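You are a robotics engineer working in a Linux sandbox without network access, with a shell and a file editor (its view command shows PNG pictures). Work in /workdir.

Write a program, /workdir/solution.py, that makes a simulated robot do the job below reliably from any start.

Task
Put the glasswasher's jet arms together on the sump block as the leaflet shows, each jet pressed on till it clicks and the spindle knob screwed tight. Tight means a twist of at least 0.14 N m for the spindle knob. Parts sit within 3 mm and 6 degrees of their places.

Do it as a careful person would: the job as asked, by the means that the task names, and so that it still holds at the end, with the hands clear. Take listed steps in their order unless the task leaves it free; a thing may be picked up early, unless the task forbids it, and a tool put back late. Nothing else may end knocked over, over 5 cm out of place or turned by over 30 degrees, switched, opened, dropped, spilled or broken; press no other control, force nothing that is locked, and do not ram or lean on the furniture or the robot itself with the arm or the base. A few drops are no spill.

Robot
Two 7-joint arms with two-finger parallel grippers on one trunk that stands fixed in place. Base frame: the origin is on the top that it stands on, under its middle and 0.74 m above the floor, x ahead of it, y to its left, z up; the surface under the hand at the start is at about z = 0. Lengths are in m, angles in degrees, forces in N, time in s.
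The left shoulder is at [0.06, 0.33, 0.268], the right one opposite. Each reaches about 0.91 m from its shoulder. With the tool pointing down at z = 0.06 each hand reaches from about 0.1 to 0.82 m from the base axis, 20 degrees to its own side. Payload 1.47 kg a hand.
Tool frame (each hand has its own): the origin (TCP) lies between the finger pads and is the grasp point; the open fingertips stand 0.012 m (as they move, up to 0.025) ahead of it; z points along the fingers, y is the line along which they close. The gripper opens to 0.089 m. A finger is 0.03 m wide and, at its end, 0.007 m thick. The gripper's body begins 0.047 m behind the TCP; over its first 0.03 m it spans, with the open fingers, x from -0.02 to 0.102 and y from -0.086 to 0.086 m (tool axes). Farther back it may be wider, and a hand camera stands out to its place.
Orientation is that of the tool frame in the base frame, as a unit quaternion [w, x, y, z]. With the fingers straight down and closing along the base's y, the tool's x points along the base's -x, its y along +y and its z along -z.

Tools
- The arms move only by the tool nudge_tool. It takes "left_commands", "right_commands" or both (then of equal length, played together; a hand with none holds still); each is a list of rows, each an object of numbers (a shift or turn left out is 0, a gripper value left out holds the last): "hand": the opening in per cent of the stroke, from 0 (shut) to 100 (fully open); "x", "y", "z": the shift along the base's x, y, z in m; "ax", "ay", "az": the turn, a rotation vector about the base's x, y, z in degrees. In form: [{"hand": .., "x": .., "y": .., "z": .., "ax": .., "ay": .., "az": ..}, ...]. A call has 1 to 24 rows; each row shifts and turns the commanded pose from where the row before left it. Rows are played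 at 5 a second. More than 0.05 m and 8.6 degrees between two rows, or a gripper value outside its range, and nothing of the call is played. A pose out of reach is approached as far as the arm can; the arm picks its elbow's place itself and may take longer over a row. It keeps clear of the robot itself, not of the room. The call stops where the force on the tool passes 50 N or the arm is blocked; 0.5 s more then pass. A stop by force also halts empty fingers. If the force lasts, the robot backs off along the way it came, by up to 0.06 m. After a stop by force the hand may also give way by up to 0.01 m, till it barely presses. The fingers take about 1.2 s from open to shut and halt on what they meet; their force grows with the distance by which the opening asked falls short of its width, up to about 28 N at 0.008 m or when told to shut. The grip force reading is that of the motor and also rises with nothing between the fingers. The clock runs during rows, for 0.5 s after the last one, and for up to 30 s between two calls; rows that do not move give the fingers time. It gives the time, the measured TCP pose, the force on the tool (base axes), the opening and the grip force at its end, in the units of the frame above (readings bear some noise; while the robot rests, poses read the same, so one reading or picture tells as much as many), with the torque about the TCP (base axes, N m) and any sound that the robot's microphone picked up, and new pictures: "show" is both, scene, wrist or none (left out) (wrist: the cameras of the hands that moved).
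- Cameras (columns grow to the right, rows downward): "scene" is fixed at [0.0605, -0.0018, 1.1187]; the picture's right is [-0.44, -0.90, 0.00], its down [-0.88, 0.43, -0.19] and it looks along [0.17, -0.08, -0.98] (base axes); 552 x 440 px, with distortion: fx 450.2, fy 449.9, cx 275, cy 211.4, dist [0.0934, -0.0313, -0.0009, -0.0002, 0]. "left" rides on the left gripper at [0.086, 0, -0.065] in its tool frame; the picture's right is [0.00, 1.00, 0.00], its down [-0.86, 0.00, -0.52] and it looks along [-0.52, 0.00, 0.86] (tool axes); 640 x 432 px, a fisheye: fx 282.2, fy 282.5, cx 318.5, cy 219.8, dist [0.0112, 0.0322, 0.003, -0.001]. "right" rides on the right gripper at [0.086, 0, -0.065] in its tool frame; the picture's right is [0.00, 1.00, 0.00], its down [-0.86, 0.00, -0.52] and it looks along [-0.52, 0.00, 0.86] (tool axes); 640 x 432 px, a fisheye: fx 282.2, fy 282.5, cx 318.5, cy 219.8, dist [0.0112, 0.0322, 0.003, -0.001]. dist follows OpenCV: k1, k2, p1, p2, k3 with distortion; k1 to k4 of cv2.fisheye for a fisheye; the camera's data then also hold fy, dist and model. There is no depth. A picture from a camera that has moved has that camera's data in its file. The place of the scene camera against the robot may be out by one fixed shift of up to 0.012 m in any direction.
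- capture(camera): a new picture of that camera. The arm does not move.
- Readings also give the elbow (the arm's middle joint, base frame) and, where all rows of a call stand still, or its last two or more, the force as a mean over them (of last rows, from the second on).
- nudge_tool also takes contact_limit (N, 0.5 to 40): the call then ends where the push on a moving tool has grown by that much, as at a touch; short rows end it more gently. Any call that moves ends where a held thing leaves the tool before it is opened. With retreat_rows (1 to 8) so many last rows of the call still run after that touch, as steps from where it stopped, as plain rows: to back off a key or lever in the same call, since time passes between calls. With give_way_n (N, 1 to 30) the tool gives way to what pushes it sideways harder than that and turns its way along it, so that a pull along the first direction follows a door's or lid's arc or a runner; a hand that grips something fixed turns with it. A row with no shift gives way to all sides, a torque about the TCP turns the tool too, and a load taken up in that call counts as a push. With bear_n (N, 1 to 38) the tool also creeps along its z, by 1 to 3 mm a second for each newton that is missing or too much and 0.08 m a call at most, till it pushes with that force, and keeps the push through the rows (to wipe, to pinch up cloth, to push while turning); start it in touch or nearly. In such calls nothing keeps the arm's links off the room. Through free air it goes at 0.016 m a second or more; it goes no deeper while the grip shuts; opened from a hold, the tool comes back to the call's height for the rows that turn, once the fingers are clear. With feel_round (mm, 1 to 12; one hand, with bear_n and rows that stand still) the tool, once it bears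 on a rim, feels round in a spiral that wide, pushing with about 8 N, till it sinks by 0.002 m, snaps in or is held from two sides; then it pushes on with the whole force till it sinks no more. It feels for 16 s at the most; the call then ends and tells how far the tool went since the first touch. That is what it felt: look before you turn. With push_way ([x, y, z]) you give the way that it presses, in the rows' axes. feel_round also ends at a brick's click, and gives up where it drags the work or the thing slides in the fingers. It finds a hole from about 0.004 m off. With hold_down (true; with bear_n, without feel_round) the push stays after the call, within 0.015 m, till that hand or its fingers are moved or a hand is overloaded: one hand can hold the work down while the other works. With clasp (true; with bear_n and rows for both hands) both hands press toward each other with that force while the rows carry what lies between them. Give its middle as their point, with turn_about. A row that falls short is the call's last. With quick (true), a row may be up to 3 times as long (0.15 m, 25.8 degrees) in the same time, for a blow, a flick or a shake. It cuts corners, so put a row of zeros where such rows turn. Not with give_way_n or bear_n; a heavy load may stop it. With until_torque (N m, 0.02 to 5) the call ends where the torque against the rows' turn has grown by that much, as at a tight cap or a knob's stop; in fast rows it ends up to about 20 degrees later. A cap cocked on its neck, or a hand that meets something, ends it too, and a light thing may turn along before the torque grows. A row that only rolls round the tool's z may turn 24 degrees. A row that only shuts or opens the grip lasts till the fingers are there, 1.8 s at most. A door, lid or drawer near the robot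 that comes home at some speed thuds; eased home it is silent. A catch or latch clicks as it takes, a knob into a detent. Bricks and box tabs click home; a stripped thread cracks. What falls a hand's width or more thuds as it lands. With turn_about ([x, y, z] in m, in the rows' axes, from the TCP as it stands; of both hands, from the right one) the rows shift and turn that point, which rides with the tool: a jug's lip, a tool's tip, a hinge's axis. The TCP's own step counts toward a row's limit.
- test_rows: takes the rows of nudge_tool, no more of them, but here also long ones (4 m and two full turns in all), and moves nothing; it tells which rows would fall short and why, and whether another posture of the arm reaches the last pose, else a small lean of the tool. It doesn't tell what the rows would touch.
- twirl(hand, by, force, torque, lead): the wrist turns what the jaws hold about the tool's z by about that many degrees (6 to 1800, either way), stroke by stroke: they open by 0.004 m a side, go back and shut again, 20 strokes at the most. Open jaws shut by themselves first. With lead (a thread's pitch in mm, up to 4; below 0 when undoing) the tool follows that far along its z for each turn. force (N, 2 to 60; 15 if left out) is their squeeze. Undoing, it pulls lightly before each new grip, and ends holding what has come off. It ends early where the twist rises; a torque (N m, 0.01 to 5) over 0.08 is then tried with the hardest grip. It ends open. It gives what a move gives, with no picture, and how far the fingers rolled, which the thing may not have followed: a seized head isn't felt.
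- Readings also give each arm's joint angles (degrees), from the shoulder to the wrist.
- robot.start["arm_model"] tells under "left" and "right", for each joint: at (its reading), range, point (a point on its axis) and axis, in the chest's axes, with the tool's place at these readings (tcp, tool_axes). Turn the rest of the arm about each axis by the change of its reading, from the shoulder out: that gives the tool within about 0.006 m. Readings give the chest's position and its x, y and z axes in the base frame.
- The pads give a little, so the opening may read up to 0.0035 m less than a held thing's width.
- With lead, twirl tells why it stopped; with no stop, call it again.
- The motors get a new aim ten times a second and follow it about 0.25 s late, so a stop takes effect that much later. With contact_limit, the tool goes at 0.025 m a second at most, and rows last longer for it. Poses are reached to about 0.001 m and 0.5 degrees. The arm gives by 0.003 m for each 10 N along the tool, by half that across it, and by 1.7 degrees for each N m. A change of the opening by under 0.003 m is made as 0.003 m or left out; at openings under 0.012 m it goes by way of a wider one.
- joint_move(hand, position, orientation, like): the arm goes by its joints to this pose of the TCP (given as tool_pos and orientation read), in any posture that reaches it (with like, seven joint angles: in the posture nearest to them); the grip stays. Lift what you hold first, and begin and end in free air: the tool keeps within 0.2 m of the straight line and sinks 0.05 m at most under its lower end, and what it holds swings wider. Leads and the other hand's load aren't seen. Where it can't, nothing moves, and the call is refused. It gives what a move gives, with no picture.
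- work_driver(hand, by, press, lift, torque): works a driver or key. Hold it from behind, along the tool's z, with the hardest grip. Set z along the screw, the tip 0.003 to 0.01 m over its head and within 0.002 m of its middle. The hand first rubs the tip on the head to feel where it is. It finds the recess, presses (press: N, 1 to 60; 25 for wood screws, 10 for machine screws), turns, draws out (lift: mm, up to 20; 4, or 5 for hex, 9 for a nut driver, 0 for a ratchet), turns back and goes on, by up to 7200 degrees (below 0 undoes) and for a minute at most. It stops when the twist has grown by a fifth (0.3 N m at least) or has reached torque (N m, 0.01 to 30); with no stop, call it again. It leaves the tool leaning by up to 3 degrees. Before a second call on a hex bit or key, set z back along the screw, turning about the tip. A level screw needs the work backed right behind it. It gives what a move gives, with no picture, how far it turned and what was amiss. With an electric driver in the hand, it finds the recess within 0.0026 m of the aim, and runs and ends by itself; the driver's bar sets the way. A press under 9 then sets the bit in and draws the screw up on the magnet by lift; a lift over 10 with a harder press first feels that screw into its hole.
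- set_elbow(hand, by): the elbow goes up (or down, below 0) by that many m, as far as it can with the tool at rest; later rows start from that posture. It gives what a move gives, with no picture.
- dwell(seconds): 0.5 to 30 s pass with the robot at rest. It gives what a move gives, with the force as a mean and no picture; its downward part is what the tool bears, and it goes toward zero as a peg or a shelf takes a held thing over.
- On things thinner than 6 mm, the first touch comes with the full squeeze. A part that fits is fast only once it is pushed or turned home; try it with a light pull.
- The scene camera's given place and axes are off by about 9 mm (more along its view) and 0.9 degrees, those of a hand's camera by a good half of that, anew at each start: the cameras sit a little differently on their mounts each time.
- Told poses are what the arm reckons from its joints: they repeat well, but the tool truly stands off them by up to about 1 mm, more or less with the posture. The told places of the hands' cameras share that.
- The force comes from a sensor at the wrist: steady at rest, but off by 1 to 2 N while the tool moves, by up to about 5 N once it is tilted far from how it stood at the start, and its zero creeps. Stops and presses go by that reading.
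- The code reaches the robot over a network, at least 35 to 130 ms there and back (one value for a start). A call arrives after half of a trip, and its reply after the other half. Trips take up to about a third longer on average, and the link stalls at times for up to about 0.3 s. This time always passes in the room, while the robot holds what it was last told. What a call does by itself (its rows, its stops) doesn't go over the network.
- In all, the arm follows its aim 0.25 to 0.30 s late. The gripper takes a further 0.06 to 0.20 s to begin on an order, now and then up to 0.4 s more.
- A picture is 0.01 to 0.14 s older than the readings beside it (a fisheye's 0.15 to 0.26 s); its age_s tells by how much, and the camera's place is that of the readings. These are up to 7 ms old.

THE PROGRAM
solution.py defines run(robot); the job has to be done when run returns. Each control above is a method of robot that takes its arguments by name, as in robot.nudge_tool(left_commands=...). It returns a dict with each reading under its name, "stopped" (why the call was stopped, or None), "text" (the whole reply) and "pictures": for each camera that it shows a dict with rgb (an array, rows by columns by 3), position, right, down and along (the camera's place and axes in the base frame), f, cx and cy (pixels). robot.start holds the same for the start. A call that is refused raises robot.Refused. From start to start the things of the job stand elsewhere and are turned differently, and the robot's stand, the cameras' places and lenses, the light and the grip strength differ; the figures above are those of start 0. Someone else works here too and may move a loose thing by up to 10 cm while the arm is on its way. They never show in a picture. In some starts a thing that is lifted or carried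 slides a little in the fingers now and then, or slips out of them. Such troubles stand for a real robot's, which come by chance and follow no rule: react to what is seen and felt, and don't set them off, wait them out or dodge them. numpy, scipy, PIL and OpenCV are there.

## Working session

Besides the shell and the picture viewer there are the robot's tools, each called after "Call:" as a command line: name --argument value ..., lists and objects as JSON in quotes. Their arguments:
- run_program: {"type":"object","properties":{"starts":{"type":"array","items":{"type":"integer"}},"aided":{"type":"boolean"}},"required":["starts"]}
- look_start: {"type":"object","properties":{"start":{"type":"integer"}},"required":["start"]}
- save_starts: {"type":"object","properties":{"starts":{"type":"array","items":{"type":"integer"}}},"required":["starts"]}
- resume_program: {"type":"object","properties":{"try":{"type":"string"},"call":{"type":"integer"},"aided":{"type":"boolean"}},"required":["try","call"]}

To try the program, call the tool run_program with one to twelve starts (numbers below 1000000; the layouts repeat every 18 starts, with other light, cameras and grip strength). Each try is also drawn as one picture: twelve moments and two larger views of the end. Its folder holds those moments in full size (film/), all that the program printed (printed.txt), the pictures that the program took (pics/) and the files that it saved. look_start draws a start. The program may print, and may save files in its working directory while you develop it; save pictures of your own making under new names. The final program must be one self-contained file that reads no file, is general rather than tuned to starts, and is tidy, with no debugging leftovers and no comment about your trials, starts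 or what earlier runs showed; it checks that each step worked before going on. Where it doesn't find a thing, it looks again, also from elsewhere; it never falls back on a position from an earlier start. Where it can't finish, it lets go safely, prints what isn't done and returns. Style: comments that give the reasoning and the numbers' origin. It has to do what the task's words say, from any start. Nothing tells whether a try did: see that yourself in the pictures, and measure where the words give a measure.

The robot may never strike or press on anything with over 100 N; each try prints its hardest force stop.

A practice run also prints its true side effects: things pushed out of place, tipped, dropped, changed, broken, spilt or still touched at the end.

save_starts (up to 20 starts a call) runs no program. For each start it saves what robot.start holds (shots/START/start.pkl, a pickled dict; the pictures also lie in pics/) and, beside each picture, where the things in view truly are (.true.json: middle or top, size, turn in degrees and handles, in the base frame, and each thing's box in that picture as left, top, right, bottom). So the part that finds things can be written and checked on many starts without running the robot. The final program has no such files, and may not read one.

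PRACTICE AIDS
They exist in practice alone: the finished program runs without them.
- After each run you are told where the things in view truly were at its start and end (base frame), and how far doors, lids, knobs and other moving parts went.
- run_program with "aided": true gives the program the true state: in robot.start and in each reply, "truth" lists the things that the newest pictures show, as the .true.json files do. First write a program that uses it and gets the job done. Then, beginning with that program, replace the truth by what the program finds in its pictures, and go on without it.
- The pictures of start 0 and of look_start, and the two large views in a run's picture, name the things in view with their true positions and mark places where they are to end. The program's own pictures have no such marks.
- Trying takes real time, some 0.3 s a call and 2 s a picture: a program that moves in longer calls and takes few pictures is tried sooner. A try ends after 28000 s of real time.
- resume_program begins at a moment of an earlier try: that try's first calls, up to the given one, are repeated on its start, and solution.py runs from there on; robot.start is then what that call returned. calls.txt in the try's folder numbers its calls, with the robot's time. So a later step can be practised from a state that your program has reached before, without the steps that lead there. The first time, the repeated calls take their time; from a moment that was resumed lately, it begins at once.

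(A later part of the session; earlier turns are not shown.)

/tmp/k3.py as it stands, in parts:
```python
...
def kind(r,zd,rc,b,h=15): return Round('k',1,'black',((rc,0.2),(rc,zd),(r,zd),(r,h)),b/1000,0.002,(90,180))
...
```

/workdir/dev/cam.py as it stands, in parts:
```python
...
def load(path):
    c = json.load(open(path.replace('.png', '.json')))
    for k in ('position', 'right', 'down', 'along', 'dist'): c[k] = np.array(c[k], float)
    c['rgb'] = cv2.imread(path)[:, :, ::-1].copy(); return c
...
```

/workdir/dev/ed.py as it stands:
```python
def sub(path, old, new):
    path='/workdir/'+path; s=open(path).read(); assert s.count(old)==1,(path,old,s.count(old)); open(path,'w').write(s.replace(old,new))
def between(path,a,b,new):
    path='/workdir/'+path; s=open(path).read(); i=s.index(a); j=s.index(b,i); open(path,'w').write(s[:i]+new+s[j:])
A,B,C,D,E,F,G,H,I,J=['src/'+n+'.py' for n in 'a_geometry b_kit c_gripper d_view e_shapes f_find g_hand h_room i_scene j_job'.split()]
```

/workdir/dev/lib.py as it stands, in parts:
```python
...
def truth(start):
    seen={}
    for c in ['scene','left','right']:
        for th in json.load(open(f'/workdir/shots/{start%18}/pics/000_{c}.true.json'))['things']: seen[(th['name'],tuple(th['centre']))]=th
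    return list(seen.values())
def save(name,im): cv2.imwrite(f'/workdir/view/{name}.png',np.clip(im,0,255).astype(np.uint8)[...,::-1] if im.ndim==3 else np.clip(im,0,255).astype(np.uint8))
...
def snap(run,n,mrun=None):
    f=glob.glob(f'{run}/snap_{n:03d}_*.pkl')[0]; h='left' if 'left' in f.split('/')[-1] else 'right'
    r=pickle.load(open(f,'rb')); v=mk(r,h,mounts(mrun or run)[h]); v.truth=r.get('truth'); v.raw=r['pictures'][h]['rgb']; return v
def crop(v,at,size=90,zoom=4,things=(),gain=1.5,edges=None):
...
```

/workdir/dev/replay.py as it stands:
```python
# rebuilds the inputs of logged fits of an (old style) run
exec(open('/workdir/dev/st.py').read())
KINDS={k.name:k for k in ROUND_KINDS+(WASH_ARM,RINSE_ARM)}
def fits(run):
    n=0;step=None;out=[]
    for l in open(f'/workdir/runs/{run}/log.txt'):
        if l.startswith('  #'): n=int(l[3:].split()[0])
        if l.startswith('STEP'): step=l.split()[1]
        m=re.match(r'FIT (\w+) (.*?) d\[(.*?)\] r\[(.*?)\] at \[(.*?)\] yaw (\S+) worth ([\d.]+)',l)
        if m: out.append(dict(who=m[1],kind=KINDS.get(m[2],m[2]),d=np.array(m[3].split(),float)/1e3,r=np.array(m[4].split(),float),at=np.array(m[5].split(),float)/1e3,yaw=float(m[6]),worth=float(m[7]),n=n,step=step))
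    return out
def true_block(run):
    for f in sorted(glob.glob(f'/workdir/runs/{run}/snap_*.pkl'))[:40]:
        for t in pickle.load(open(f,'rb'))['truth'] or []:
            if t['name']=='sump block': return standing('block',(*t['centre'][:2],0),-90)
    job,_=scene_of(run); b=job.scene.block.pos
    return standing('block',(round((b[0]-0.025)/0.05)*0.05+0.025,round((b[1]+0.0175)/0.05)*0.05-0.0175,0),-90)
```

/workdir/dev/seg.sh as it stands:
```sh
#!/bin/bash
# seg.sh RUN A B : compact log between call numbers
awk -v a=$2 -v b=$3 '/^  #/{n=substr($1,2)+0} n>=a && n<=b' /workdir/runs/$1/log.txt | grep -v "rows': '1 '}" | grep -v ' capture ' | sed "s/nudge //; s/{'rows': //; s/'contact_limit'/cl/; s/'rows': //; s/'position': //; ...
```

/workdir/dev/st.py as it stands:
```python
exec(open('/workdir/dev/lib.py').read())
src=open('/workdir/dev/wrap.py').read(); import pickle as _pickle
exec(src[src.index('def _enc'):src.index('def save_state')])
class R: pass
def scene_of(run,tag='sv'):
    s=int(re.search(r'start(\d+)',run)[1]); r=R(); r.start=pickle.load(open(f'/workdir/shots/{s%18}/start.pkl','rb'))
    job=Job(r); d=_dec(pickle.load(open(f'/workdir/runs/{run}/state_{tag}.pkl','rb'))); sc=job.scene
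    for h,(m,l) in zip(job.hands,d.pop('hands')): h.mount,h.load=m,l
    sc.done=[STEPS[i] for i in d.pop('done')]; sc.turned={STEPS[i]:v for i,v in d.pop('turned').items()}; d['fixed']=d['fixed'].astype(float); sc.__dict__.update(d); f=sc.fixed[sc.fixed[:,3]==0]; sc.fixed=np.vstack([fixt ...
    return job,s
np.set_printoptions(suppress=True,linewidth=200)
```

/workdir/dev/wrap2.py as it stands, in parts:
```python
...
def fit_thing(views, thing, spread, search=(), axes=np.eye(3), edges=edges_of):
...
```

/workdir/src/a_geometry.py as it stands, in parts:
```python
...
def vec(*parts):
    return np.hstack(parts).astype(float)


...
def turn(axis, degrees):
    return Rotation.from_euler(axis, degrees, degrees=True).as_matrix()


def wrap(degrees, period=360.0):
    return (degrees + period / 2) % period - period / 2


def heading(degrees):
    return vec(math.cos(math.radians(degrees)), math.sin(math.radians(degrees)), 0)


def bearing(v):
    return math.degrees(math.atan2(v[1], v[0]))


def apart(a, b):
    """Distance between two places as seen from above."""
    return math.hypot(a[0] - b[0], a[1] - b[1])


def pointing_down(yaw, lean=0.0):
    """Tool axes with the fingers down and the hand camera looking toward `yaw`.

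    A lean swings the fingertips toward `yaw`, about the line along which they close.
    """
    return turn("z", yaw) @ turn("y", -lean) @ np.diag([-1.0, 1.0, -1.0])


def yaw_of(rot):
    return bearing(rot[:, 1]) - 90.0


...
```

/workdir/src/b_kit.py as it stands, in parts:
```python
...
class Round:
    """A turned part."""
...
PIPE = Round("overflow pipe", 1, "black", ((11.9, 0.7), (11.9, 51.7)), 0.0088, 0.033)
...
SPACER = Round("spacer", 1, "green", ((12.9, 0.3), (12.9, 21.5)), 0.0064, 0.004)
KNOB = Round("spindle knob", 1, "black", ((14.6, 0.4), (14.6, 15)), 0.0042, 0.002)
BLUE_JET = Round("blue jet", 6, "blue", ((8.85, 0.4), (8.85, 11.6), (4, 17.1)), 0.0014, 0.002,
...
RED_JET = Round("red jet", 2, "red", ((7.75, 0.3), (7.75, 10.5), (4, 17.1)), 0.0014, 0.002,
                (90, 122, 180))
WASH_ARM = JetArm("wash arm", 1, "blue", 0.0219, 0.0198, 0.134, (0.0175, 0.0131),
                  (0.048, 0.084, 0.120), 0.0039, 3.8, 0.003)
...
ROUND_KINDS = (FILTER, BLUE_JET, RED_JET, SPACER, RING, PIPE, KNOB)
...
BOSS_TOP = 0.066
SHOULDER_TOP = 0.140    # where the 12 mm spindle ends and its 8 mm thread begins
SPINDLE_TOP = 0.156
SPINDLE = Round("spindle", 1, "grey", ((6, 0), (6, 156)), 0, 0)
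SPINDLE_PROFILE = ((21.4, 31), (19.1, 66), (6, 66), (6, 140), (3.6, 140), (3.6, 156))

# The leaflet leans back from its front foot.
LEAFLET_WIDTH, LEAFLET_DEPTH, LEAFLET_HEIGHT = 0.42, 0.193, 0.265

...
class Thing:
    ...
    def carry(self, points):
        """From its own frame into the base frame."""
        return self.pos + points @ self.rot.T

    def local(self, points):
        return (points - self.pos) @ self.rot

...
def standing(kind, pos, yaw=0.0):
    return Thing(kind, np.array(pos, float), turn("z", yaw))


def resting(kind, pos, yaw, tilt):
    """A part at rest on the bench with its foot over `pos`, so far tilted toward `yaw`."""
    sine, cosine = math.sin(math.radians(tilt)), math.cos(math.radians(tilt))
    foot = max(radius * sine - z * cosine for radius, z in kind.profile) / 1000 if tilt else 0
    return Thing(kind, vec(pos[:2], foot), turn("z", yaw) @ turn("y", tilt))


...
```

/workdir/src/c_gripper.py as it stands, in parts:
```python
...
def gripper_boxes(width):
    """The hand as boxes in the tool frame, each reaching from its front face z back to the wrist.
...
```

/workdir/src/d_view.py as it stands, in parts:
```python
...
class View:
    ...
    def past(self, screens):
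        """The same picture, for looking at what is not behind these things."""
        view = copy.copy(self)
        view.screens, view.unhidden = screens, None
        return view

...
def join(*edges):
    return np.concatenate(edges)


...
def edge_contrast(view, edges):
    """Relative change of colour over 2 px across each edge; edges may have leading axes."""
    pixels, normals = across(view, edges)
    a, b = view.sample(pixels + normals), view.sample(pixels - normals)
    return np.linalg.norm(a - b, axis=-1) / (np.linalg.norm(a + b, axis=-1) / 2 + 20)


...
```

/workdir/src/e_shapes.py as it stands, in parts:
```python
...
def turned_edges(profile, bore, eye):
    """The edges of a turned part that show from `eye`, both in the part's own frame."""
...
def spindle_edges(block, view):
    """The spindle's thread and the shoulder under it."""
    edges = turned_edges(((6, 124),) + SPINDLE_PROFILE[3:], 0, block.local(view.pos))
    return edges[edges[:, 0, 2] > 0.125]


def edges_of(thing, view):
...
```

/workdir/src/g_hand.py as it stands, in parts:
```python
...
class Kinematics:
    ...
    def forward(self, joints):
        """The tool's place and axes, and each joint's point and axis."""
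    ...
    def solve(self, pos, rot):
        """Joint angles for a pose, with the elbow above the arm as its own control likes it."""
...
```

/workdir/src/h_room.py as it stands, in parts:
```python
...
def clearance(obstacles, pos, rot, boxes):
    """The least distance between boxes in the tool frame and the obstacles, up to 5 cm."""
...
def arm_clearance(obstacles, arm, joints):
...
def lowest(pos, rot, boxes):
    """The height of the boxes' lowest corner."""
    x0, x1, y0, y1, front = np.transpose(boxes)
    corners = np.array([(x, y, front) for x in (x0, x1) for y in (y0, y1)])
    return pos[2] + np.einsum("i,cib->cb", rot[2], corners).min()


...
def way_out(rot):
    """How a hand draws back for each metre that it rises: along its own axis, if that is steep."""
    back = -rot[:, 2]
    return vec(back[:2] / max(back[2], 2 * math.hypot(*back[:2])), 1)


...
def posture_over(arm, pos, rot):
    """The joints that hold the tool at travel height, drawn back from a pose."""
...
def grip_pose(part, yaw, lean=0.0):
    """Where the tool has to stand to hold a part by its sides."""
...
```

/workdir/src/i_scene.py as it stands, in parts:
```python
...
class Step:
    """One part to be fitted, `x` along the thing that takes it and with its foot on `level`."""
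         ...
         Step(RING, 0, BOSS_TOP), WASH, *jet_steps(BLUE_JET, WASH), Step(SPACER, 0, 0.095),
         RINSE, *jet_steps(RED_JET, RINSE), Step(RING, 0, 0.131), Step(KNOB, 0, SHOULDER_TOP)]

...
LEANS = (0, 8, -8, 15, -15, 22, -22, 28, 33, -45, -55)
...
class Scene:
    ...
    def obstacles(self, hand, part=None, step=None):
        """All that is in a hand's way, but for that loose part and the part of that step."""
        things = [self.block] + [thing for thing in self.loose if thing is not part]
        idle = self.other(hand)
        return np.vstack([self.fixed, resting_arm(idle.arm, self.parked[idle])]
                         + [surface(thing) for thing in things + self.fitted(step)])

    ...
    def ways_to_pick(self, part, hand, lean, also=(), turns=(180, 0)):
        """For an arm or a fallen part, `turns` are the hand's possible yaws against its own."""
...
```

View /workdir/view/k.png

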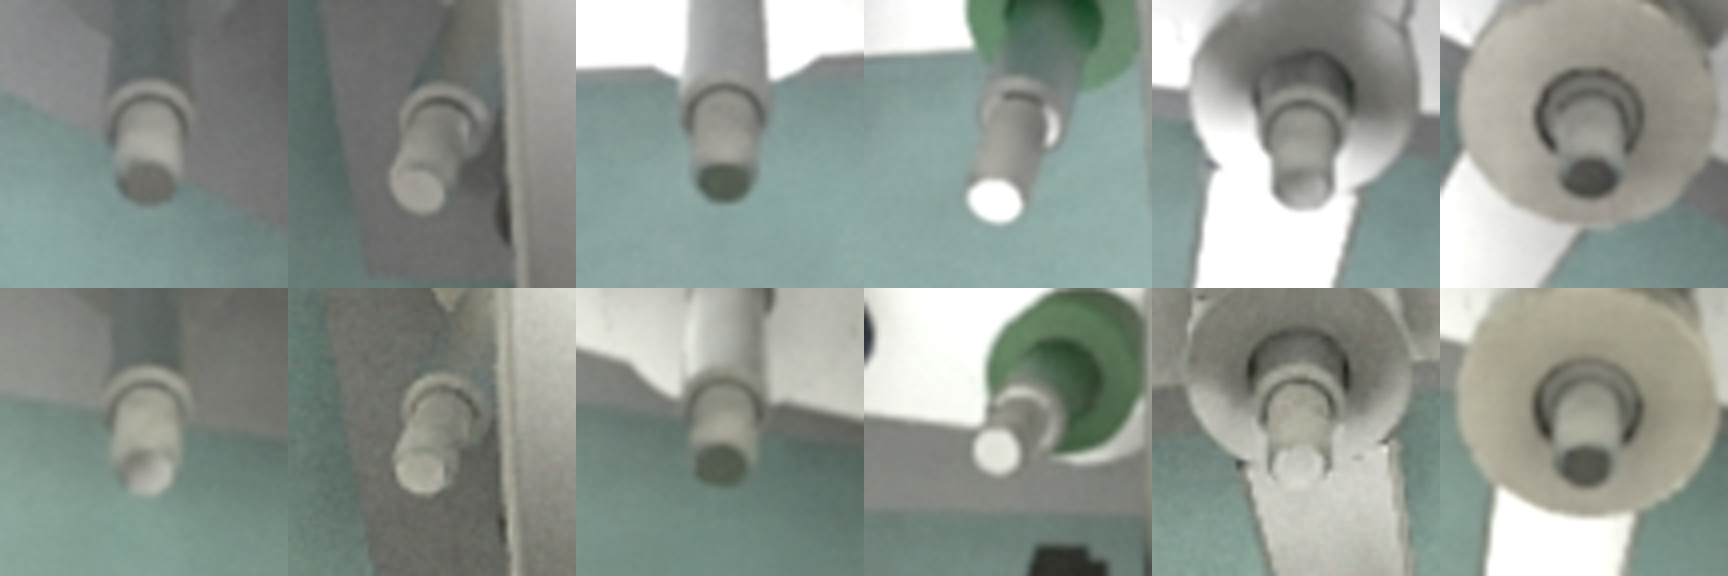

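```bash
cd /workdir && cat > /tmp/s2.py <<'EOF'
exec(open('/workdir/dev/replay.py').read())
data=pickle.load(open('/tmp/sp.pkl','rb'))
V=[]
for name,n,step,at,yaw,worth,lk,lat,lyaw in data:
    v=snap('/workdir/runs/'+name,n); V.append((v.past([standing(KINDS[lk],lat,lyaw)]),standing('block',at,yaw),step,true_block(name)))
def score(rs,zs,rt,zc,rtop,ztop,low=124,show=False):
    prof=((rs,low),(rs,zs),(rt,zs),(rt,zc),(rtop,ztop))
    def e(b,v):
        x=turned_edges(prof,0,b.local(v.pos)); return x[x[:,0,2]>low/1000+0.001]
    W={};D={}
    for v,b,s,t in V:
        f,w=fit_thing([v],b,(0.002,0.002,0,0,0,0),edges=e); W.setdefault(s,[]).append(w); D.setdefault(s,[]).append((f.pos-b.pos)@turn('z',yaw_of(v.tool_rot)))
    if show: print({s:(np.round(np.min(w),2),np.round(np.mean(w),2),np.round(1e3*np.mean(D[s],0)[0],2)) for s,w in W.items()})
    return np.mean(sum(W.values(),[]))
p=[6,140,3.9,154.5,3,156]; steps=[0.15,0.4,0.15,0.5,0.15,0.4]; best=score(*p); print(best)
for it in range(2):
    for i in range(6):
        for sg in (1,-1):
            while True:
                q=list(p); q[i]+=sg*steps[i]; s=score(*q)
                if s>best: best,p=s,q
                else: break
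    print(np.round(p,2),best,flush=True)
score(*p,show=True); score(*p,low=138,show=True); score(6,140,3.6,155.9,3.6,156,show=True)
EOF
time python /tmp/s2.py
```

```text
0.670619833123706
[  5.85 138.8    3.9  154.     3.   156.  ] 0.712381475018454
[  5.85 138.8    4.05 154.     3.   156.  ] 0.717507683043923
{'2': (np.float64(0.68), np.float64(0.73), np.float64(0.03)), '3': (np.float64(0.66), np.float64(0.75), np.float64(0.45)), '10': (np.float64(0.57), np.float64(0.67), np.float64(-0.19)), '11': (np.float64(0.62), np.float64(0.69), np.float64(0.19)), '14': (np.float64(0.68), np.float64(0.77), np.float64(0.34)), '15': (np.float64(0.63), np.float64(0.7), np.float64(-0.07))}
{'2': (np.float64(0.63), np.float64(0.72), np.float64(-0.01)), '3': (np.float64(0.69), np.float64(0.75), np.float64(0.43)), '10': (np.float64(0.66), np.float64(0.74), np.float64(-0.24)), '11': (np.float64(0.66), np.float64(0.73), np.float64(0.16)), '14': (np.float64(0.65), np.float64(0.74), np.float64(0.27)), '15': (np.float64(0.59), np.float64(0.71), np.float64(-0.15))}
{'2': (np.float64(0.5), np.float64(0.56), np.float64(-0.12)), '3': (np.float64(0.51), np.float64(0.63), np.float64(-0.18)), '10': (np.float64(0.42), np.float64(0.51), np.float64(0.05)), '11': (np.float64(0.38), np.float64(0.51), np.float64(-0.07)), '14': (np.float64(0.56), np.float64(0.65), np.float64(-0.25)), '15': (np.float64(0.45), np.float64(0.5), np.float64(-0.02))}
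real	0m23.504s
user	0m23.230s
sys	0m0.350s
```

```bash
cd /workdir && W=150 dev/seg.sh 030_start70 124 133; echo; W=150 dev/seg.sh 030_start74 147 156; echo;  W=150 dev/seg.sh 030_start74 192 207; echo; W=150 dev/seg.sh 030_start76 166 175; echo; W=150 dev/seg.sh 030_start72 120 128;  grep -h SURVEY runs/030_start74/log.txt | cut -c1-400
```

```text
 #125 l 5 z-196.2 -> [421.9 169.9 94.5] F[-0.2 0.1 0.1] w55.7 g0 
FIT find_again wash arm d[ 0.5 -0.3 0. ] r[0. 0. 0.1] at [422.6 169.4 0. ] yaw -265.6 worth 0.83 
 #129 l 1 x+0.5 y-0.3 z-39.1 az+0.1 -> [422.7 169.6 55.2] F[0.3 0.3 -0.4] w55.7 g0 
 #130 l {cl: 5 1 z-27.9 -> [422.7 169.6 26.5] F[0.0 0.0 -0.3] w55.7 g0 
 #131 l 1 hand=0 -> [422.6 169.6 26.6] F[-0.3 0.1 0.4] w44.1 g28 
 #132 l 7 z+263.2 -> [421.9 169.4 157.9] F[0.2 0.3 -0.4] w17.7 g1 row 4: the held thing left the tool 
Trouble: the wash arm is no longer between the fingers.
 #133 l 4 z+132.1 -> [421.0 169.5 289.7] F[0.3 0.1 -0.2] w0.0 g18 

 #147 l 5 z-196.2 -> [559.3 297.0 93.7] F[-0.2 -0.3 0.0] w56.0 g0 
FIT find_again wash arm d[ 1.5 -0.1 0. ] r[0. 0. 0.2] at [560.1 296.6 0. ] yaw 64.6 worth 0.70 
 #151 l 1 x+1.5 y-0.1 z-39.1 az+0.2 -> [560.4 297.1 55.7] F[0.2 -0.4 -0.4] w56.0 g0 
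 #152 l {cl: 5 1 z-27.9 -> [560.4 297.2 27.2] F[-0.3 -0.3 0.0] w56.0 g0 
 #153 l 1 hand=0 -> [560.5 297.4 27.2] F[-0.3 -0.5 0.0] w43.9 g27 
 #154 l 7 z+263.2 -> [560.2 296.7 290.3] F[0.0 -0.2 -2.2] w43.9 g27 
 #155 joint l {[0.324 -0.169 0.29] -> [544.9 144.5 293.0] F[-3.3 -8.0 -0.5] w6.5 g2 stopped: the held thing left the tool {heard: thud
Trouble: the wash arm is no longer between the fingers.
 #156 joint l {[0.35 0.25 0.28] -> [350.0 250.0 280.4] F[0.0 -0.3 -0.1] w0.0 g22 

FIT fit_block block d[ 0.8 -0.1 0. ] r[ 0. 0. -0.3] at [ 325.2 -168.1 0. ] yaw -90.2 worth 0.79 
SURVEY block [ 324 -168] -90; leaflet [ 507 -201] 0; wash arm [561 198] 37; rinse arm [367 314] 65; blue jet [326 163]; spindle knob [ 329 -425]; blue
STEP 3 wash arm 0
 #194 joint r {[0.174 -0.575 0.33] -> [175.1 -574.7 330.6] F[-0.3 -0.3 0.1] w88.7 g0 
 #195 joint l {[0.561 0.198 0.29] -> [561.4 197.6 290.7] F[0.2 -0.1 -0.2] w88.7 g0 
 #196 l 1 hand=63 -> [561.1 198.4 290.3] F[0.2 -0.3 -0.4] w56.0 g0 
PICK wash arm left [0.561 0.198 0. ] tilt 0 yaw -143 lean -0
 #198 l 5 z-196.2 -> [560.8 198.2 94.1] F[0.4 0.0 -0.3] w56.0 g0 
FIT find_again wash arm d[ 1.1 -0.3 0. ] r[0. 0. 0.1] at [561.8 197.8 0. ] yaw 36.7 worth 0.65 
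 #202 l 1 x+1.1 y-0.3 z-39.1 az+0.1 -> [561.6 198.0 55.0] F[0.4 -0.3 -0.1] w56.0 g0 
 #203 l {cl: 5 1 z-27.9 -> [562.1 197.9 27.5] F[0.2 -0.1 0.0] w56.0 g0 
 #204 l 1 hand=0 -> [562.2 197.9 27.4] F[0.8 -0.4 -0.3] w43.9 g28 
 #205 l 7 x-0.1 z+263.2 -> [560.9 197.9 290.1] F[-0.3 -0.2 -2.4] w43.9 g28 
 #206 joint l {[0.324 -0.168 0.29] -> [495.8 13.7 291.8] F[-4.5 -6.3 -0.4] w15.1 g1 stopped: the held thing left the tool {heard: thud
Trouble: the wash arm is no longer between the fingers.
 #207 joint l {[0.35 0.25 0.28] -> [350.1 250.6 280.2] F[0.0 -0.2 -0.3] w0.0 g22 

 #167 l 5 z-196.2 -> [438.4 211.0 94.3] F[-0.2 0.2 0.6] w55.2 g0 
FIT find_again wash arm d[ 1.1 -0.7 0. ] r[0. 0. 0.2] at [439.1 210.1 0. ] yaw -269.9 worth 0.75 
 #171 l 1 x+1.1 y-0.7 z-39.1 az+0.2 -> [439.4 210.6 55.7] F[-0.2 0.4 0.8] w55.2 g0 
 #172 l {cl: 5 1 z-27.9 -> [439.3 210.3 26.9] F[-0.1 0.4 0.5] w55.2 g0 
 #173 l 1 hand=0 -> [439.3 210.3 26.9] F[-0.3 -0.1 0.6] w44.0 g28 
 #174 l 7 z+263.2 -> [439.7 210.5 177.6] F[0.2 0.5 0.6] w8.0 g1 row 5: the held thing left the tool 
Trouble: the wash arm is no longer between the fingers.
 #175 l 3 x-0.3 z+112.4 -> [439.9 210.5 290.2] F[0.2 0.4 0.1] w0.0 g23 

 #120 r 5 x-48.2 y+17.5 z-191.3 -> [240.0 -392.6 98.3] F[-0.1 -0.1 -0.2] w27.8 g0 
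FIT find_again red jet d[ 1.2 -1.1 0. ] r[0. 0. 0.] at [ 223.7 -387.4 0. ] yaw 0.0 worth 0.85 
FIT find_again red jet d[ 0.2 -0.2 0. ] r[0. 0. 0.] at [ 223.7 -387.4 0. ] yaw 0.0 worth 0.85 
FIT find_again red jet d[ 0.2 -0.2 0. ] r[0. 0. 0.] at [ 230.9 -389.8 7.8] yaw -198.0 worth 0.68 
FIT find_again red jet d[ 0.7 -0.3 0. ] r[0. 0. 0.] at [ 230.9 -389.8 12.5] yaw -198.0 worth 0.60 
FIT find_again red jet d[ 0.1 -0.3 0. ] r[0. 0. 0.] at [ 227.6 -389. 17.1] yaw 0.0 worth 0.62 
 #124 r 2 x-10.9 y+3.2 z-47.9 -> [229.0 -389.5 51.5] F[-0.1 0.0 0.4] w27.8 g0 
 #125 r {cl: 5 1 x-5.1 y+1.8 z-20.1 -> [224.3 -387.9 30.6] F[0.2 0.3 -0.2] w27.8 g0 
 #126 r 1 hand=0 -> [224.3 -387.7 30.7] F[0.4 -0.1 0.0] w0.0 g23 
 #127 r 7 x+65.3 y-23.8 z+259.3 -> [289.3 -411.7 290.1] F[0.3 0.0 0.2] w0.0 g22 
Trouble: the red jet is no longer between the fingers.
 #128 joint r {[0.174 -0.575 0.33] -> [174.6 -575.3 329.7] F[0.0 -0.3 0.2] w0.0 g23 
SURVEY block [ 325 -168] -90; leaflet [ 507 -201] 0; wash arm [559 297] 64; rinse arm [367 315] 65; blue jet [326 164]; blue jet [364  61]; spindle knob [ 328 -424]; blue jet [ 442 -205]; blue jet [296 -17]; spacer [ 369 -373]; overflow pipe [ 419 -437]; slip ring [158 205]; filter [ 217 -342]; blue jet [219 -16]; blue jet [ 188 -156]; red jet [ 221 -409]; slip ring [ 94 -67]; red jet [ 192 -109] 
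SURVEY block [ 324 -168] -90; leaflet [ 507 -201] 0; wash arm [561 198] 37; rinse arm [367 314] 65; blue jet [326 163]; spindle knob [ 329 -425]; blue jet [364  61]; blue jet [ 441 -204]; spacer [ 369 -373]; blue jet [219 -15]; blue jet [ 188 -155]; blue jet [510 417]; slip ring [159 205]; red jet [ 221 -410]; red jet [ 192 -109] MISSING []
SURVEY block [ 324 -168] -90; leaflet [ 507 -201] 0; wash arm [530  39] 7; rinse arm [367 314] 65; blue jet [364  61]; blue jet [326 163]; spindle knob [ 329 -425]; blue jet [ 442 -205]; spacer [ 369 -373]; blue jet [ 188 -155]; blue jet [219 -16]; blue jet [508 418]; slip ring [159 205]; red jet [ 221 -409]; red jet [ 192 -107] MISSING []
SURVEY block [ 324 -168] -90; leaflet [ 507 -201] 0; wash arm [530  39] 6; rinse arm [367 314] 65; blue jet [326 164]; blue jet [364  60]; spindle knob [ 328 -425]; spacer [ 369 -373]; blue jet [ 442 -206]; blue jet [508 418]; blue jet [219 -17]; blue jet [ 187 -156]; slip ring [160 205]; red jet [ 221 -407]; red jet [ 192 -107] MISSING []
SURVEY block [ 324 -168] -90; leaflet [ 507 -201] 0; wash arm [530  39] 6; rinse arm [367 314] 65; blue jet [364  61]; blue jet [327 163]; spindle knob [ 329 -423]; blue jet [ 442 -205]; spacer [ 368 -373]; blue jet [220 -15]; blue jet [510 417]; blue jet [ 189 -155]; slip ring [160 205]; red jet [ 222 -409]; red jet [ 192 -107] MISSING []
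SURVEY block [ 324 -168] -90; leaflet [ 507 -201] 0; wash arm [530  39] 6; rinse arm [368 314] 65; blue jet [364  61]; blue jet [326 164]; spindle knob [ 328 -424]; blue jet [ 442 -205]; spacer [ 368 -373]; blue jet [219 -16]; blue jet [ 188 -155]; blue jet [508 418]; slip ring [160 205]; red jet [ 221 -410]; red jet [ 192 -108] MISSING []
```

```bash
cd /workdir && cat > dev/t_map.py <<'EOF'
exec(open('/workdir/dev/st.py').read())
job,s=scene_of('030_start78'); sc=job.scene; print(sc.block.pos, [ (t.kind.name,t.pos[:2].round(3)) for t in sc.loose if t.kind is RED_JET])
sc.loose=[]; sc.block=standing('block',(0.45,-0.6,0),0)
for y in np.arange(0.30,-0.47,-0.03):
    row=''
    for x in np.arange(-0.04,0.25,0.02):
        p=standing(RED_JET,(x,y,0)); 
        if clearance(sc.fixed-[0,0,0,0.01],p.pos,pointing_down(0),[(0,0,0,0,0.01)])<0.012: row+='   #'; continue
        r=next(((h.side[0].upper(),l) for l in LEANS for h in job.hands if any(sc.ways_to_pick(p,h,l))),None)
        row+='   .' if r is None else '%4s'%('%s%d'%r)
    print('%5.2f'%y,row,flush=True)
EOF
time python dev/t_map.py; python - <<'EOF'
exec(open('/workdir/dev/lib.py').read())
P=[(t['name'],t['centre'][:2]) for s in range(18) for t in truth(s) if t['name'] in [k.name for k in ROUND_KINDS]]
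a=np.array([p for _,p in P]); print(a.min(0),a.max(0),len(a))
for c in ((0.06,-0.33),(0.06,0.33),(0,0)):
    d=np.sort(np.hypot(*(a-c).T)); print(c,d[:12].round(3))
EOF
grep -B1 -A8 "^PICK red" runs/030_start78/log.txt | head -24 | cut -c1-160
```

```text
[ 0.32599764 -0.21709723  0.        ] [('red jet', array([ 0.43 , -0.348])), ('red jet', array([ 0.127, -0.264]))]
 0.30  L28   .   #   #   #   #   #   #   #   . R15  R8  R0  R0  R0
 0.27  L28 L28   .   #   #   #   #   #   . R22 R15  R8  R0  R0  R0
 0.24  L22 L22 L28 L28   .   . L28 R22 R22 R15  R8  R8  R0  R0  R0
 0.21  L15 L22 L22 L22 L28 L28 L22 R15 R15  R8  R8  R0  R0  R0  R0
 0.18  L15 L15 L15 L15 L22 L22 L15  R8  R8  R8  R0  R0  R0  L0  L0
 0.15   L8  L8  L8 L15 L15 L15 L15  L8  R0  R0  R0  R0  L0  L0  L0
 0.12   L0  L0  L0  L8  L8  L8  L8  L8  L0  L0  L0  L0  L0  L0  L0
 0.09   L0  L0  L8 L15  L0  L0  L0  L0  L0  L0  L0  L0  L0  L0  L0
 0.06  L15 L22   . L28 L22  L8  L0  L0  L0  L0  L0  L0  L0  L0  L0
 0.03    #   #   #   #   # L15  L8  L0  L0  L0  L0  L0  L0  L0  L0
 0.00    .   #   #   #   . L22  L8  L0  L0  L0  L0  L0  L0  L0  L0
-0.03    #   #   #   #   # L15  L8  L0  L0  L0  L0  L0  L0  L0  L0
-0.06  R15 R22   . R28 L22  R8  R0  L0  L0  L0  L0  L0  L0  L0  L0
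-0.09   R0  R0  R8  R8  R0  R0  R0  L0  L0  L0  L0  L0  L0  L0  L0
-0.12   R0  R0  R8  R8  R8  R8  R8  L8  R0  L0  L0  L0  L0  L0  L0
-0.15   R8  R8  R8 R15 R15 R15 L15  L8  L8  L8  L8  L0  L0  L0  L0
-0.18  R15 R15 R15 R15 R22 L22 L15 L15  L8  L8  L8  L8  L0  L0  L0
-0.21  R15 R22 R22 R22 R28 L28 L22 L15 L15 L15  L8  L8  L0  L0  L0
-0.24  R22 R22 R28 R28   .   .   . L22 L15 L15 L15  L8  L8  L0  L0
-0.27  R28 R28   .   #   #   #   #   #   . L22 L15 L15  L8  L8  L0
-0.30  R28   .   #   #   #   #   #   #   #   . L22 L15  L8  L8  L0
-0.33  R28   .   #   #   #   #   #   #   #   . L22 L22 L15  L8  L0
-0.36  R28   .   #   #   #   #   #   #   #   . L28 L22 L15  L8  L8
-0.39  R28 R28   .   #   #   #   #   #   . R28 L28 L22 R15 L15  L8
-0.42  R22 R22 R28 R28 R28   . R28 R28 R28 R22 R22 R15 R15  R8  R8
-0.45  R15 R22 R22 R22 R22 R22 R22 R22 R22 R22 R15 R15  R8  R8  R8
[ 0.041 -0.645] [0.587 0.384] 251
(0.06, -0.33) [0.091 0.096 0.1   0.11  0.11  0.119 0.122 0.124 0.132 0.146 0.15  0.151]
(0.06, 0.33) [0.113 0.119 0.161 0.166 0.176 0.195 0.209 0.211 0.214 0.215 0.218 0.218]
(0, 0) [0.089 0.1   0.106 0.117 0.128 0.133 0.138 0.146 0.149 0.151 0.159 0.161]
  #123 nudge l {'rows': '1  hand=24'} -> [233.1, -175.4, 289.9] F[0.5, 0.0, 0.2] T[0.0, 0.03, -0.05] w21.6 g0 t171  
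PICK red jet left [ 0.127 -0.264  0.   ] tilt 0 yaw -140 lean 28
  #125 nudge l {'rows': '6 x-72.8 y-61.1 z-189.9'} -> [160.8, -236.9, 99.7] F[0.6, -0.1, 0.4] T[0.01, 0.02, -0.05] w21.6 g0 t172  
  #126 nudge l {'rows': '1 '} -> [160.4, -236.5, 99.9] F[0.7, 0.1, 0.0] T[-0.03, 0.06, -0.05] w21.6 g0 t173  
  #127 capture left
FIT find_again red jet d[-1.1 -0.7  0. ] r[0. 0. 0.] at [ 126.3 -264.6    0. ] yaw 0.0 worth 0.79 
FIT find_again red jet d[0.9 1.  0. ] r[0. 0. 0.] at [ 126.2 -264.7    0. ] yaw 0.0 worth 0.80 
FIT find_again red jet d[0.7 0.7 0. ] r[0. 0. 0.] at [ 122.4 -268.2    7.8] yaw 42.0 worth 0.49 
FIT find_again red jet d[-0.2 -0.   0. ] r[0. 0. 0.] at [ 122.4 -268.2   12.5] yaw 42.0 worth 0.53 
FIT find_again red jet d[-0.3  0.   0. ] r[0. 0. 0.] at [ 128.7 -262.4   17.1] yaw 0.0 worth 0.52 
--
  #562 nudge r {'rows': '1  hand=31'} -> [430.1, -347.6, 289.8] F[0.0, 0.5, 0.3] T[-0.07, -0.03, 0.0] w27.5 g0 t690  
PICK red jet right [ 0.431 -0.348  0.   ] tilt 0 yaw -180 lean -0
  #564 nudge r {'rows': '5 z-194.7'} -> [430.3, -347.3, 95.9] F[0.1, 0.4, 0.3] T[-0.06, -0.01, 0.0] w27.5 g0 t692  
  #565 nudge r {'rows': '1 '} -> [430.4, -347.4, 95.6] F[0.2, 0.3, 0.4] T[-0.04, 0.0, 0.0] w27.5 g0 t692  
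  #566 capture right
FIT find_again red jet d[0.  0.2 0. ] r[0. 0. 0.] at [ 430.6 -347.5    0. ] yaw 0.0 worth 0.74 
FIT find_again red jet d[0.2 0.1 0. ] r[0. 0. 0.] at [ 430.6 -347.5    0. ] yaw 0.0 worth 0.75 
FIT find_again red jet d[0.3 0.3 0. ] r[0. 0. 0.] at [ 424.7 -347.3    7.8] yaw 0.0 worth 0.39 
FIT find_again red jet d[ 0.1 -0.1  0. ] r[0. 0. 0.] at [ 437.  -347.7   12.5] yaw -180.0 worth 0.59 
FIT find_again red jet d[-0.1 -0.1  0. ] r[0. 0. 0.] at [ 433.7 -347.8   17.1] yaw 0.0 worth 0.76 
real	1m10.904s
user	1m11.004s
sys	0m0.044s
```

```bash
cd /workdir && cat > /tmp/m2.py <<'EOF'
exec(open('/workdir/dev/st.py').read())
job,s=scene_of('030_start78'); sc=job.scene
sc.loose=[]; sc.block=standing('block',(0.45,-0.6,0),0)
from collections import Counter
print(np.degrees(job.hands[1].arm.low).round(),np.degrees(job.hands[1].arm.high).round())
for at in ((0.05,-0.236,0),(0.15,-0.33,0),(0.12,-0.26,0),(0.04,0.0+0.06,0)):
  p=standing(RED_JET,at); print(at,round(apart(at,(0.06,-0.33)),3))
  for h in job.hands:
    ob=sc.obstacles(h); boxes=gripper_boxes(0.0215)
    for lean in (22,28,33,38,42,-35,-45,-55,-62):
        c=Counter()
        for yaw in range(0,360,10):
          for short in (0,0.007):
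            pos,rot=grip_pose(p,yaw,lean); pos=pos-short*heading(yaw)
            roll=abs(wrap(yaw-bearing(h.arm.shoulder-pos)))
            if clearance(ob,pos,rot,boxes)<0.002: continue
            if roll>=165: c['roll']+=1; continue
            j=h.arm.solve(pos,rot)
            if j is None: c['ik']+=1; continue
            po=posture_over(h.arm,pos,rot)
            if po is None: c['over']+=1; continue
            if min(arm_clearance(ob,h.arm,a) for a in (j,po))<0.005: c['arm']+=1; continue
            if min(clearance(ob,pos+r*way_out(rot),rot,boxes) for r in np.arange(0.03,0.2,0.03))<0.002: c['way']+=1; continue
            c['OK low%.0f'%(1e3*lowest(pos,rot,boxes[10:]))]+=1
        if c: print('   ',h.side,lean,dict(c))
EOF
python /tmp/m2.py
```

```text
[-171. -112.  -30.    0. -100.   15. -157.] [171. 114.  30. 178. 100. 174. 157.]
(0.05, -0.236, 0) 0.095
(0.15, -0.33, 0) 0.09
    left 42 {'over': 1}
    right 42 {'OK low4': 1}
(0.12, -0.26, 0) 0.092
    left 22 {'OK low47': 1}
    left 28 {'OK low34': 1}
    left 38 {'OK low13': 1}
    left 42 {'OK low4': 3}
    left -55 {'OK low26': 1}
    left -62 {'ik': 2}
    right 22 {'ik': 1}
    right 28 {'OK low34': 1}
    right 38 {'OK low13': 1}
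    right 42 {'OK low4': 3}
    right -55 {'roll': 1}
    right -62 {'roll': 1}
(0.04, 0.06, 0) 0.391
    left 22 {'OK low47': 3, 'ik': 6}
    left 28 {'OK low34': 6, 'ik': 4}
    left 33 {'OK low24': 7, 'ik': 2}
    left 38 {'OK low13': 7, 'ik': 2}
    left 42 {'OK low4': 9, 'ik': 2}
    left -45 {'ik': 6}
    left -55 {'ik': 10}
    left -62 {'ik': 2}
    right 22 {'OK low47': 1, 'arm': 6}
    right 28 {'OK low34': 6}
    right 33 {'OK low24': 7}
    right 38 {'OK low13': 5}
    right 42 {'OK low4': 7}
    right -45 {'OK low44': 3}
    right -55 {'OK low26': 3, 'ik': 5}
    right -62 {'ik': 2}
```

```bash
cd /workdir && cat > /tmp/m3.py <<'EOF'
exec(open('/workdir/dev/st.py').read())
job,s=scene_of('030_start78'); sc=job.scene
sc.loose=[]; sc.block=standing('block',(0.45,-0.6,0),0)
p=standing(RED_JET,(0.05,-0.236,0))
h=job.hands[1]; ob=sc.obstacles(h); boxes=gripper_boxes(0.0215)
j=h.arm.solve(vec(0.3,-0.3,0.1),pointing_down(180)); print((h.arm.forward(j)[2]-vec(0.3,-0.3,0.1)).round(3))
for lean in (15,18,22,25,28,33,38):
    row=[]
    for yaw in range(-130,-45,5):
        pos,rot=grip_pose(p,yaw,lean); pos=pos-0.007*heading(yaw)
        base=ob[apart(ob.T[:2,0],(9,9))>0 if 0 else (np.hypot(ob[:,0]-0.06,ob[:,1]+0.33)<0.02)]
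        j=h.arm.solve(pos,rot); po=posture_over(h.arm,pos,rot)
        row.append('%d:%.0f/%.0f%s%s'%(yaw,1e3*clearance(base,pos,rot,boxes),1e3*clearance(ob,pos,rot,boxes),'' if j is not None else 'K','O' if po is None else '' if arm_clearance(ob,h.arm,po)>0.005 else 'A'))
    print(lean,' '.join(row))
EOF
python /tmp/m3.py
```

```text
[[-0.24  -0.03   0.168]
 [-0.24  -0.03   0.168]
 [-0.411 -0.051  0.404]
 [-0.369 -0.046  0.435]
 [-0.075 -0.009  0.247]
 [-0.075 -0.009  0.247]
 [-0.    -0.     0.15 ]]
15 -130:-14/-14K -125:-15/-15K -120:-15/-15K -115:-15/-15K -110:-14/-14K -105:-13/-13K -100:-11/-11K -95:-9/-9K -90:-8/-8K -85:-8/-21K -80:-8/-26K -75:-9/-26K -70:-10/-17K -65:-12/-12K -60:-13/-13K -55:-14/-14K -50:-15/-15K
18 -130:-11/-11K -125:-11/-11K -120:-11/-11K -115:-10/-10K -110:-9/-9K -105:-8/-8K -100:-6/-6K -95:-4/-4K -90:-3/-3K -85:-3/-23K -80:-3/-35K -75:-4/-35K -70:-5/-18K -65:-7/-7K -60:-9/-9K -55:-10/-10K -50:-10/-10K
22 -130:-7/-7K -125:-5/-5K -120:-5/-5K -115:-4/-4K -110:-2/-2K -105:-1/-1K -100:1/-1K -95:3/-17KA -90:4/-28KA -85:4/-25KA -80:4/-35KA -75:3/-35KA -70:2/-26KA -65:-0/-27KA -60:-2/-14K -55:-3/-3K -50:-4/-4K
25 -130:-4/-4K -125:-3/-3K -120:-3/-3K -115:-2/-2K -110:-1/-1K -105:-0/-0K -100:1/-9K -95:3/-21KA -90:4/-35KA -85:5/-35KA -80:4/-35KA -75:3/-35KA -70:2/-35KA -65:0/-35KA -60:-1/-20KA -55:-2/-5K -50:-2/-2K
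28 -130:-4/-4K -125:-3/-3K -120:-3/-3K -115:-2/-2K -110:-2/-2K -105:-0/-0 -100:1/-10A -95:2/-29A -90:3/-35A -85:5/-35A -80:4/-35A -75:3/-35A -70:1/-35A -65:0/-35A -60:-1/-25KA -55:-2/-5K -50:-3/-3K
33 -130:-4/-4 -125:-4/-4 -120:-3/-3 -115:-3/-3 -110:-2/-2 -105:-1/-1 -100:0/-10A -95:2/-29A -90:3/-35A -85:4/-35A -80:4/-35A -75:3/-35A -70:1/-35A -65:-0/-35A -60:-1/-25A -55:-2/-5A -50:-3/-3
38 -130:-3/-3 -125:-3/-3 -120:-2/-2 -115:-2/-2 -110:-1/-1 -105:0/0 -100:2/-10A -95:3/-29A -90:4/-35A -85:5/-46A -80:5/-48A -75:4/-35A -70:2/-35A -65:1/-35A -60:-0/-25A -55:-1/-5 -50:-2/-2
```

```bash
cd /workdir && cp -r src src_bak6 && cat > /tmp/e1.py <<'EOF'
exec(open('/workdir/dev/ed.py').read())
sub(B,'''KNOB = Round("spindle knob", 1, "black", ((14.6, 0.4), (14.6, 15)), 0.0042, 0.002)''',
'''KNOB = Round("spindle knob", 1, "black", ((7.7, 0.2), (7.7, 5.2), (14.3, 5.2), (14.3, 14.8)), 0.0042,
             0.002, (90, 180))''')
between(B,'SHOULDER_TOP = 0.140','\n# The leaflet leans','''SPINDLE_TOP = 0.156
THREAD_START = 0.1485   # the knob's foot drops this far before it has to be turned
SPINDLE = Round("spindle", 1, "grey", ((6, 0), (6, 156)), 0, 0)
SPINDLE_PROFILE = ((21.4, 31), (19.1, 66), (5.9, 66), (5.9, 139), (4, 139), (4, 154), (3, 156))
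''')
sub(E,"turned_edges(((6, 124),) + SPINDLE_PROFILE[3:]","turned_edges(((5.9, 124),) + SPINDLE_PROFILE[3:]")
sub(I,"Step(KNOB, 0, SHOULDER_TOP)]","Step(KNOB, 0, 0.141)]")
EOF
python /tmp/e1.py; cat > /tmp/k4.py <<'EOF'
exec(open('/workdir/dev/replay.py').read())
import os
out=[]
for run in sorted(glob.glob('/workdir/runs/0[123]*')):
    name=os.path.basename(run)
    if not os.path.exists(run+'/log.txt') or 'mount' not in open(run+'/log.txt').read(): continue
    seen=set()
    for f in fits(name):
        if f['who'] in('pick','find_again') and f['kind'] in (KNOB,PIPE) and f['n'] not in seen:
            seen.add(f['n'])
            try: v=snap(run,f['n'])
            except Exception: continue
            T=[t for t in v.truth or [] if t['name']==f['kind'].name]
            out.append((name,f['n'],f['kind'].name,f['at']-f['d'],T[0] if T else None))
pickle.dump(out,open('/tmp/black.pkl','wb'))
def centred(kind,mid,yaw,tilt):
    p=resting(kind,mid,yaw,tilt); p.pos=p.pos+(mid-p.middle)*(1,1,0); return p
for name,n,k,at,t in out:
    if k!=KNOB.name: continue
    v=snap('/workdir/runs/'+name,n); p=standing(KNOB,at); S=((0,0.007,0.001),(1,0.007,0.001)); t0=time.time()
    up=fit_thing([v],p,(0.003,0.003,0,0,0,0),S); dn=fit_thing([v],centred(KNOB,p.middle,0,180),(0.003,0.003,0,0,0,0),S)
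    rim=max((fit_thing([v],centred(KNOB,p.middle,y,90),(0.003,0.003,0,0,0,3),S) for y in range(0,360,15)),key=lambda f:f[1])
    e=edges_of(dn[0],v); e=e[(np.hypot(*e[:,0,:2].T)<0.008)&(np.hypot(*e[:,0,:2].T)>0.007)]
    c=edge_contrast(v,dn[0].carry(e))
    print(name,n,t and t['tilt'],'up %.2f dn %.2f rim %.2f collar %.3f %.3f t%.1f'%(up[1],dn[1],rim[1],c.mean(),np.median(c),time.time()-t0),flush=True)
EOF
python /tmp/k4.py
```

```text
015_start49 127 0 up 0.88 dn 0.26 rim 0.47 collar 0.145 0.033 t1.0
016_start36 331 0 up 0.80 dn 0.24 rim 0.50 collar 0.122 0.076 t1.0
016_start36 505 0 up 0.68 dn 0.31 rim 0.46 collar 0.018 0.015 t1.0
018_start58 479 0 up 0.76 dn 0.30 rim 0.51 collar 0.068 0.037 t1.0
018_start58 640 0 up 0.61 dn 0.33 rim 0.48 collar 0.030 0.026 t1.1
018_start63 839 0 up 0.68 dn 0.30 rim 0.50 collar 0.082 0.041 t1.0
024_start66 132 0 up 0.74 dn 0.33 rim 0.47 collar 0.147 0.058 t1.0
024_start66 782 0 up 0.68 dn 0.34 rim 0.48 collar 0.153 0.020 t1.0
024_start67 130 0 up 0.84 dn 0.30 rim 0.38 collar 0.029 0.019 t1.0
028_start75 121 0 up 0.67 dn 0.24 rim 0.41 collar 0.018 0.013 t1.0
028_start81 163 None up 0.69 dn 0.20 rim 0.43 collar 0.095 0.020 t1.0
030_start68 542 0 up 0.67 dn 0.29 rim 0.43 collar 0.017 0.013 t1.1
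030_start69 723 0 up 0.69 dn 0.24 rim 0.45 collar 0.009 0.007 t1.1
030_start70 809 180 up 0.67 dn 0.68 rim 0.48 collar 0.281 0.165 t1.0
030_start72 481 0 up 0.70 dn 0.23 rim 0.45 collar 0.156 0.014 t1.1
030_start72 659 0 up 0.67 dn 0.26 rim 0.36 collar 0.022 0.021 t1.0
030_start73 750 0 up 0.78 dn 0.25 rim 0.52 collar 0.017 0.012 t1.0
030_start73 769 0 up 0.79 dn 0.23 rim 0.43 collar 0.016 0.015 t1.1
030_start76 131 0 up 0.84 dn 0.30 rim 0.47 collar 0.026 0.011 t1.0
030_start76 714 0 up 0.64 dn 0.22 rim 0.45 collar 0.043 0.010 t1.1
030_start76 778 90 up 0.33 dn 0.18 rim 0.67 collar 0.084 0.024 t1.1
030_start76 823 90 up 0.41 dn 0.16 rim 0.70 collar 0.076 0.023 t1.0
030_start76 868 90 up 0.27 dn 0.24 rim 0.72 collar 0.089 0.025 t1.0
030_start76 913 90 up 0.46 dn 0.20 rim 0.67 collar 0.086 0.018 t1.0
030_start76 958 90 up 0.35 dn 0.23 rim 0.68 collar 0.094 0.023 t1.0
030_start76 978 90 up 0.35 dn 0.23 rim 0.68 collar 0.117 0.059 t1.0
030_start79 555 0 up 0.69 dn 0.32 rim 0.46 collar 0.147 0.028 t1.0
030_start85 120 0 up 0.91 dn 0.29 rim 0.41 collar 0.032 0.012 t1.0
030_start89 585 0 up 0.76 dn 0.29 rim 0.42 collar 0.015 0.014 t1.0
030_start89 648 0 up 0.63 dn 0.27 rim 0.41 collar 0.011 0.010 t1.0
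```

```bash
cd /workdir && W=170 dev/seg.sh 030_start78 170 177; grep -h "FIT find_again wash\|FIT find_again rinse" runs/030*/log.txt runs/02[48]*/log.txt | awk '{print $NF}' | sort -n | tr '\n' ' '; cat > /tmp/a1.py <<'EOF'
exec(open('/workdir/dev/replay.py').read())
f=[f for f in fits('030_start78') if f['n']==176][0]; v=snap('/workdir/runs/030_start78',176); print([t for t in v.truth if t['name']=='wash arm'])
p=standing(WASH_ARM,f['at'],f['yaw'])
save('k',crop(v,p.middle,(200,215),2,[p],1.0))
EOF
python /tmp/a1.py
```

```text
 #170 joint r {[0.174 -0.575 0.33] -> [173.8 -575.3 329.9] F[-0.1 -0.1 0.2] w88.7 g0 
 #171 joint l {[0.419 0.309 0.29] -> [418.9 308.8 289.8] F[-0.2 0.1 0.0] w88.7 g0 
 #172 l 1 hand=63 -> [419.0 309.0 289.8] F[0.0 0.0 0.0] w55.9 g0 
PICK wash arm left [0.419 0.309 0. ] tilt 0 yaw -100 lean -0
 #174 l 5 z-196.2 -> [419.3 309.7 94.7] F[0.2 -0.3 0.3] w55.9 g0 
FIT find_again wash arm d[-0.7 0.9 0. ] r[ 0. 0. -0.6] at [418.4 310.2 0. ] yaw 79.8 worth 0.35 
Trouble: the wash arm is not where it was.
 #177 l 5 z+196.2 -> [419.2 309.2 290.5] F[-0.2 -0.1 0.0] w55.9 g0 
0.35 0.44 0.52 0.55 0.65 0.67 0.70 0.70 0.71 0.72 0.73 0.73 0.75 0.75 0.76 0.77 0.77 0.80 0.80 0.81 0.81 0.83 0.83 0.83 0.85 0.85 0.86 0.86 0.87 0.88 0.92 [{'name': 'wash arm', 'centre': [0.42, 0.312, 0.014], 'size': [0.28, 0.044, 0.027], 'yaw': 79.0, 'tilt': 0, 'foot_top_z': [0.0, 0.027]}]
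```

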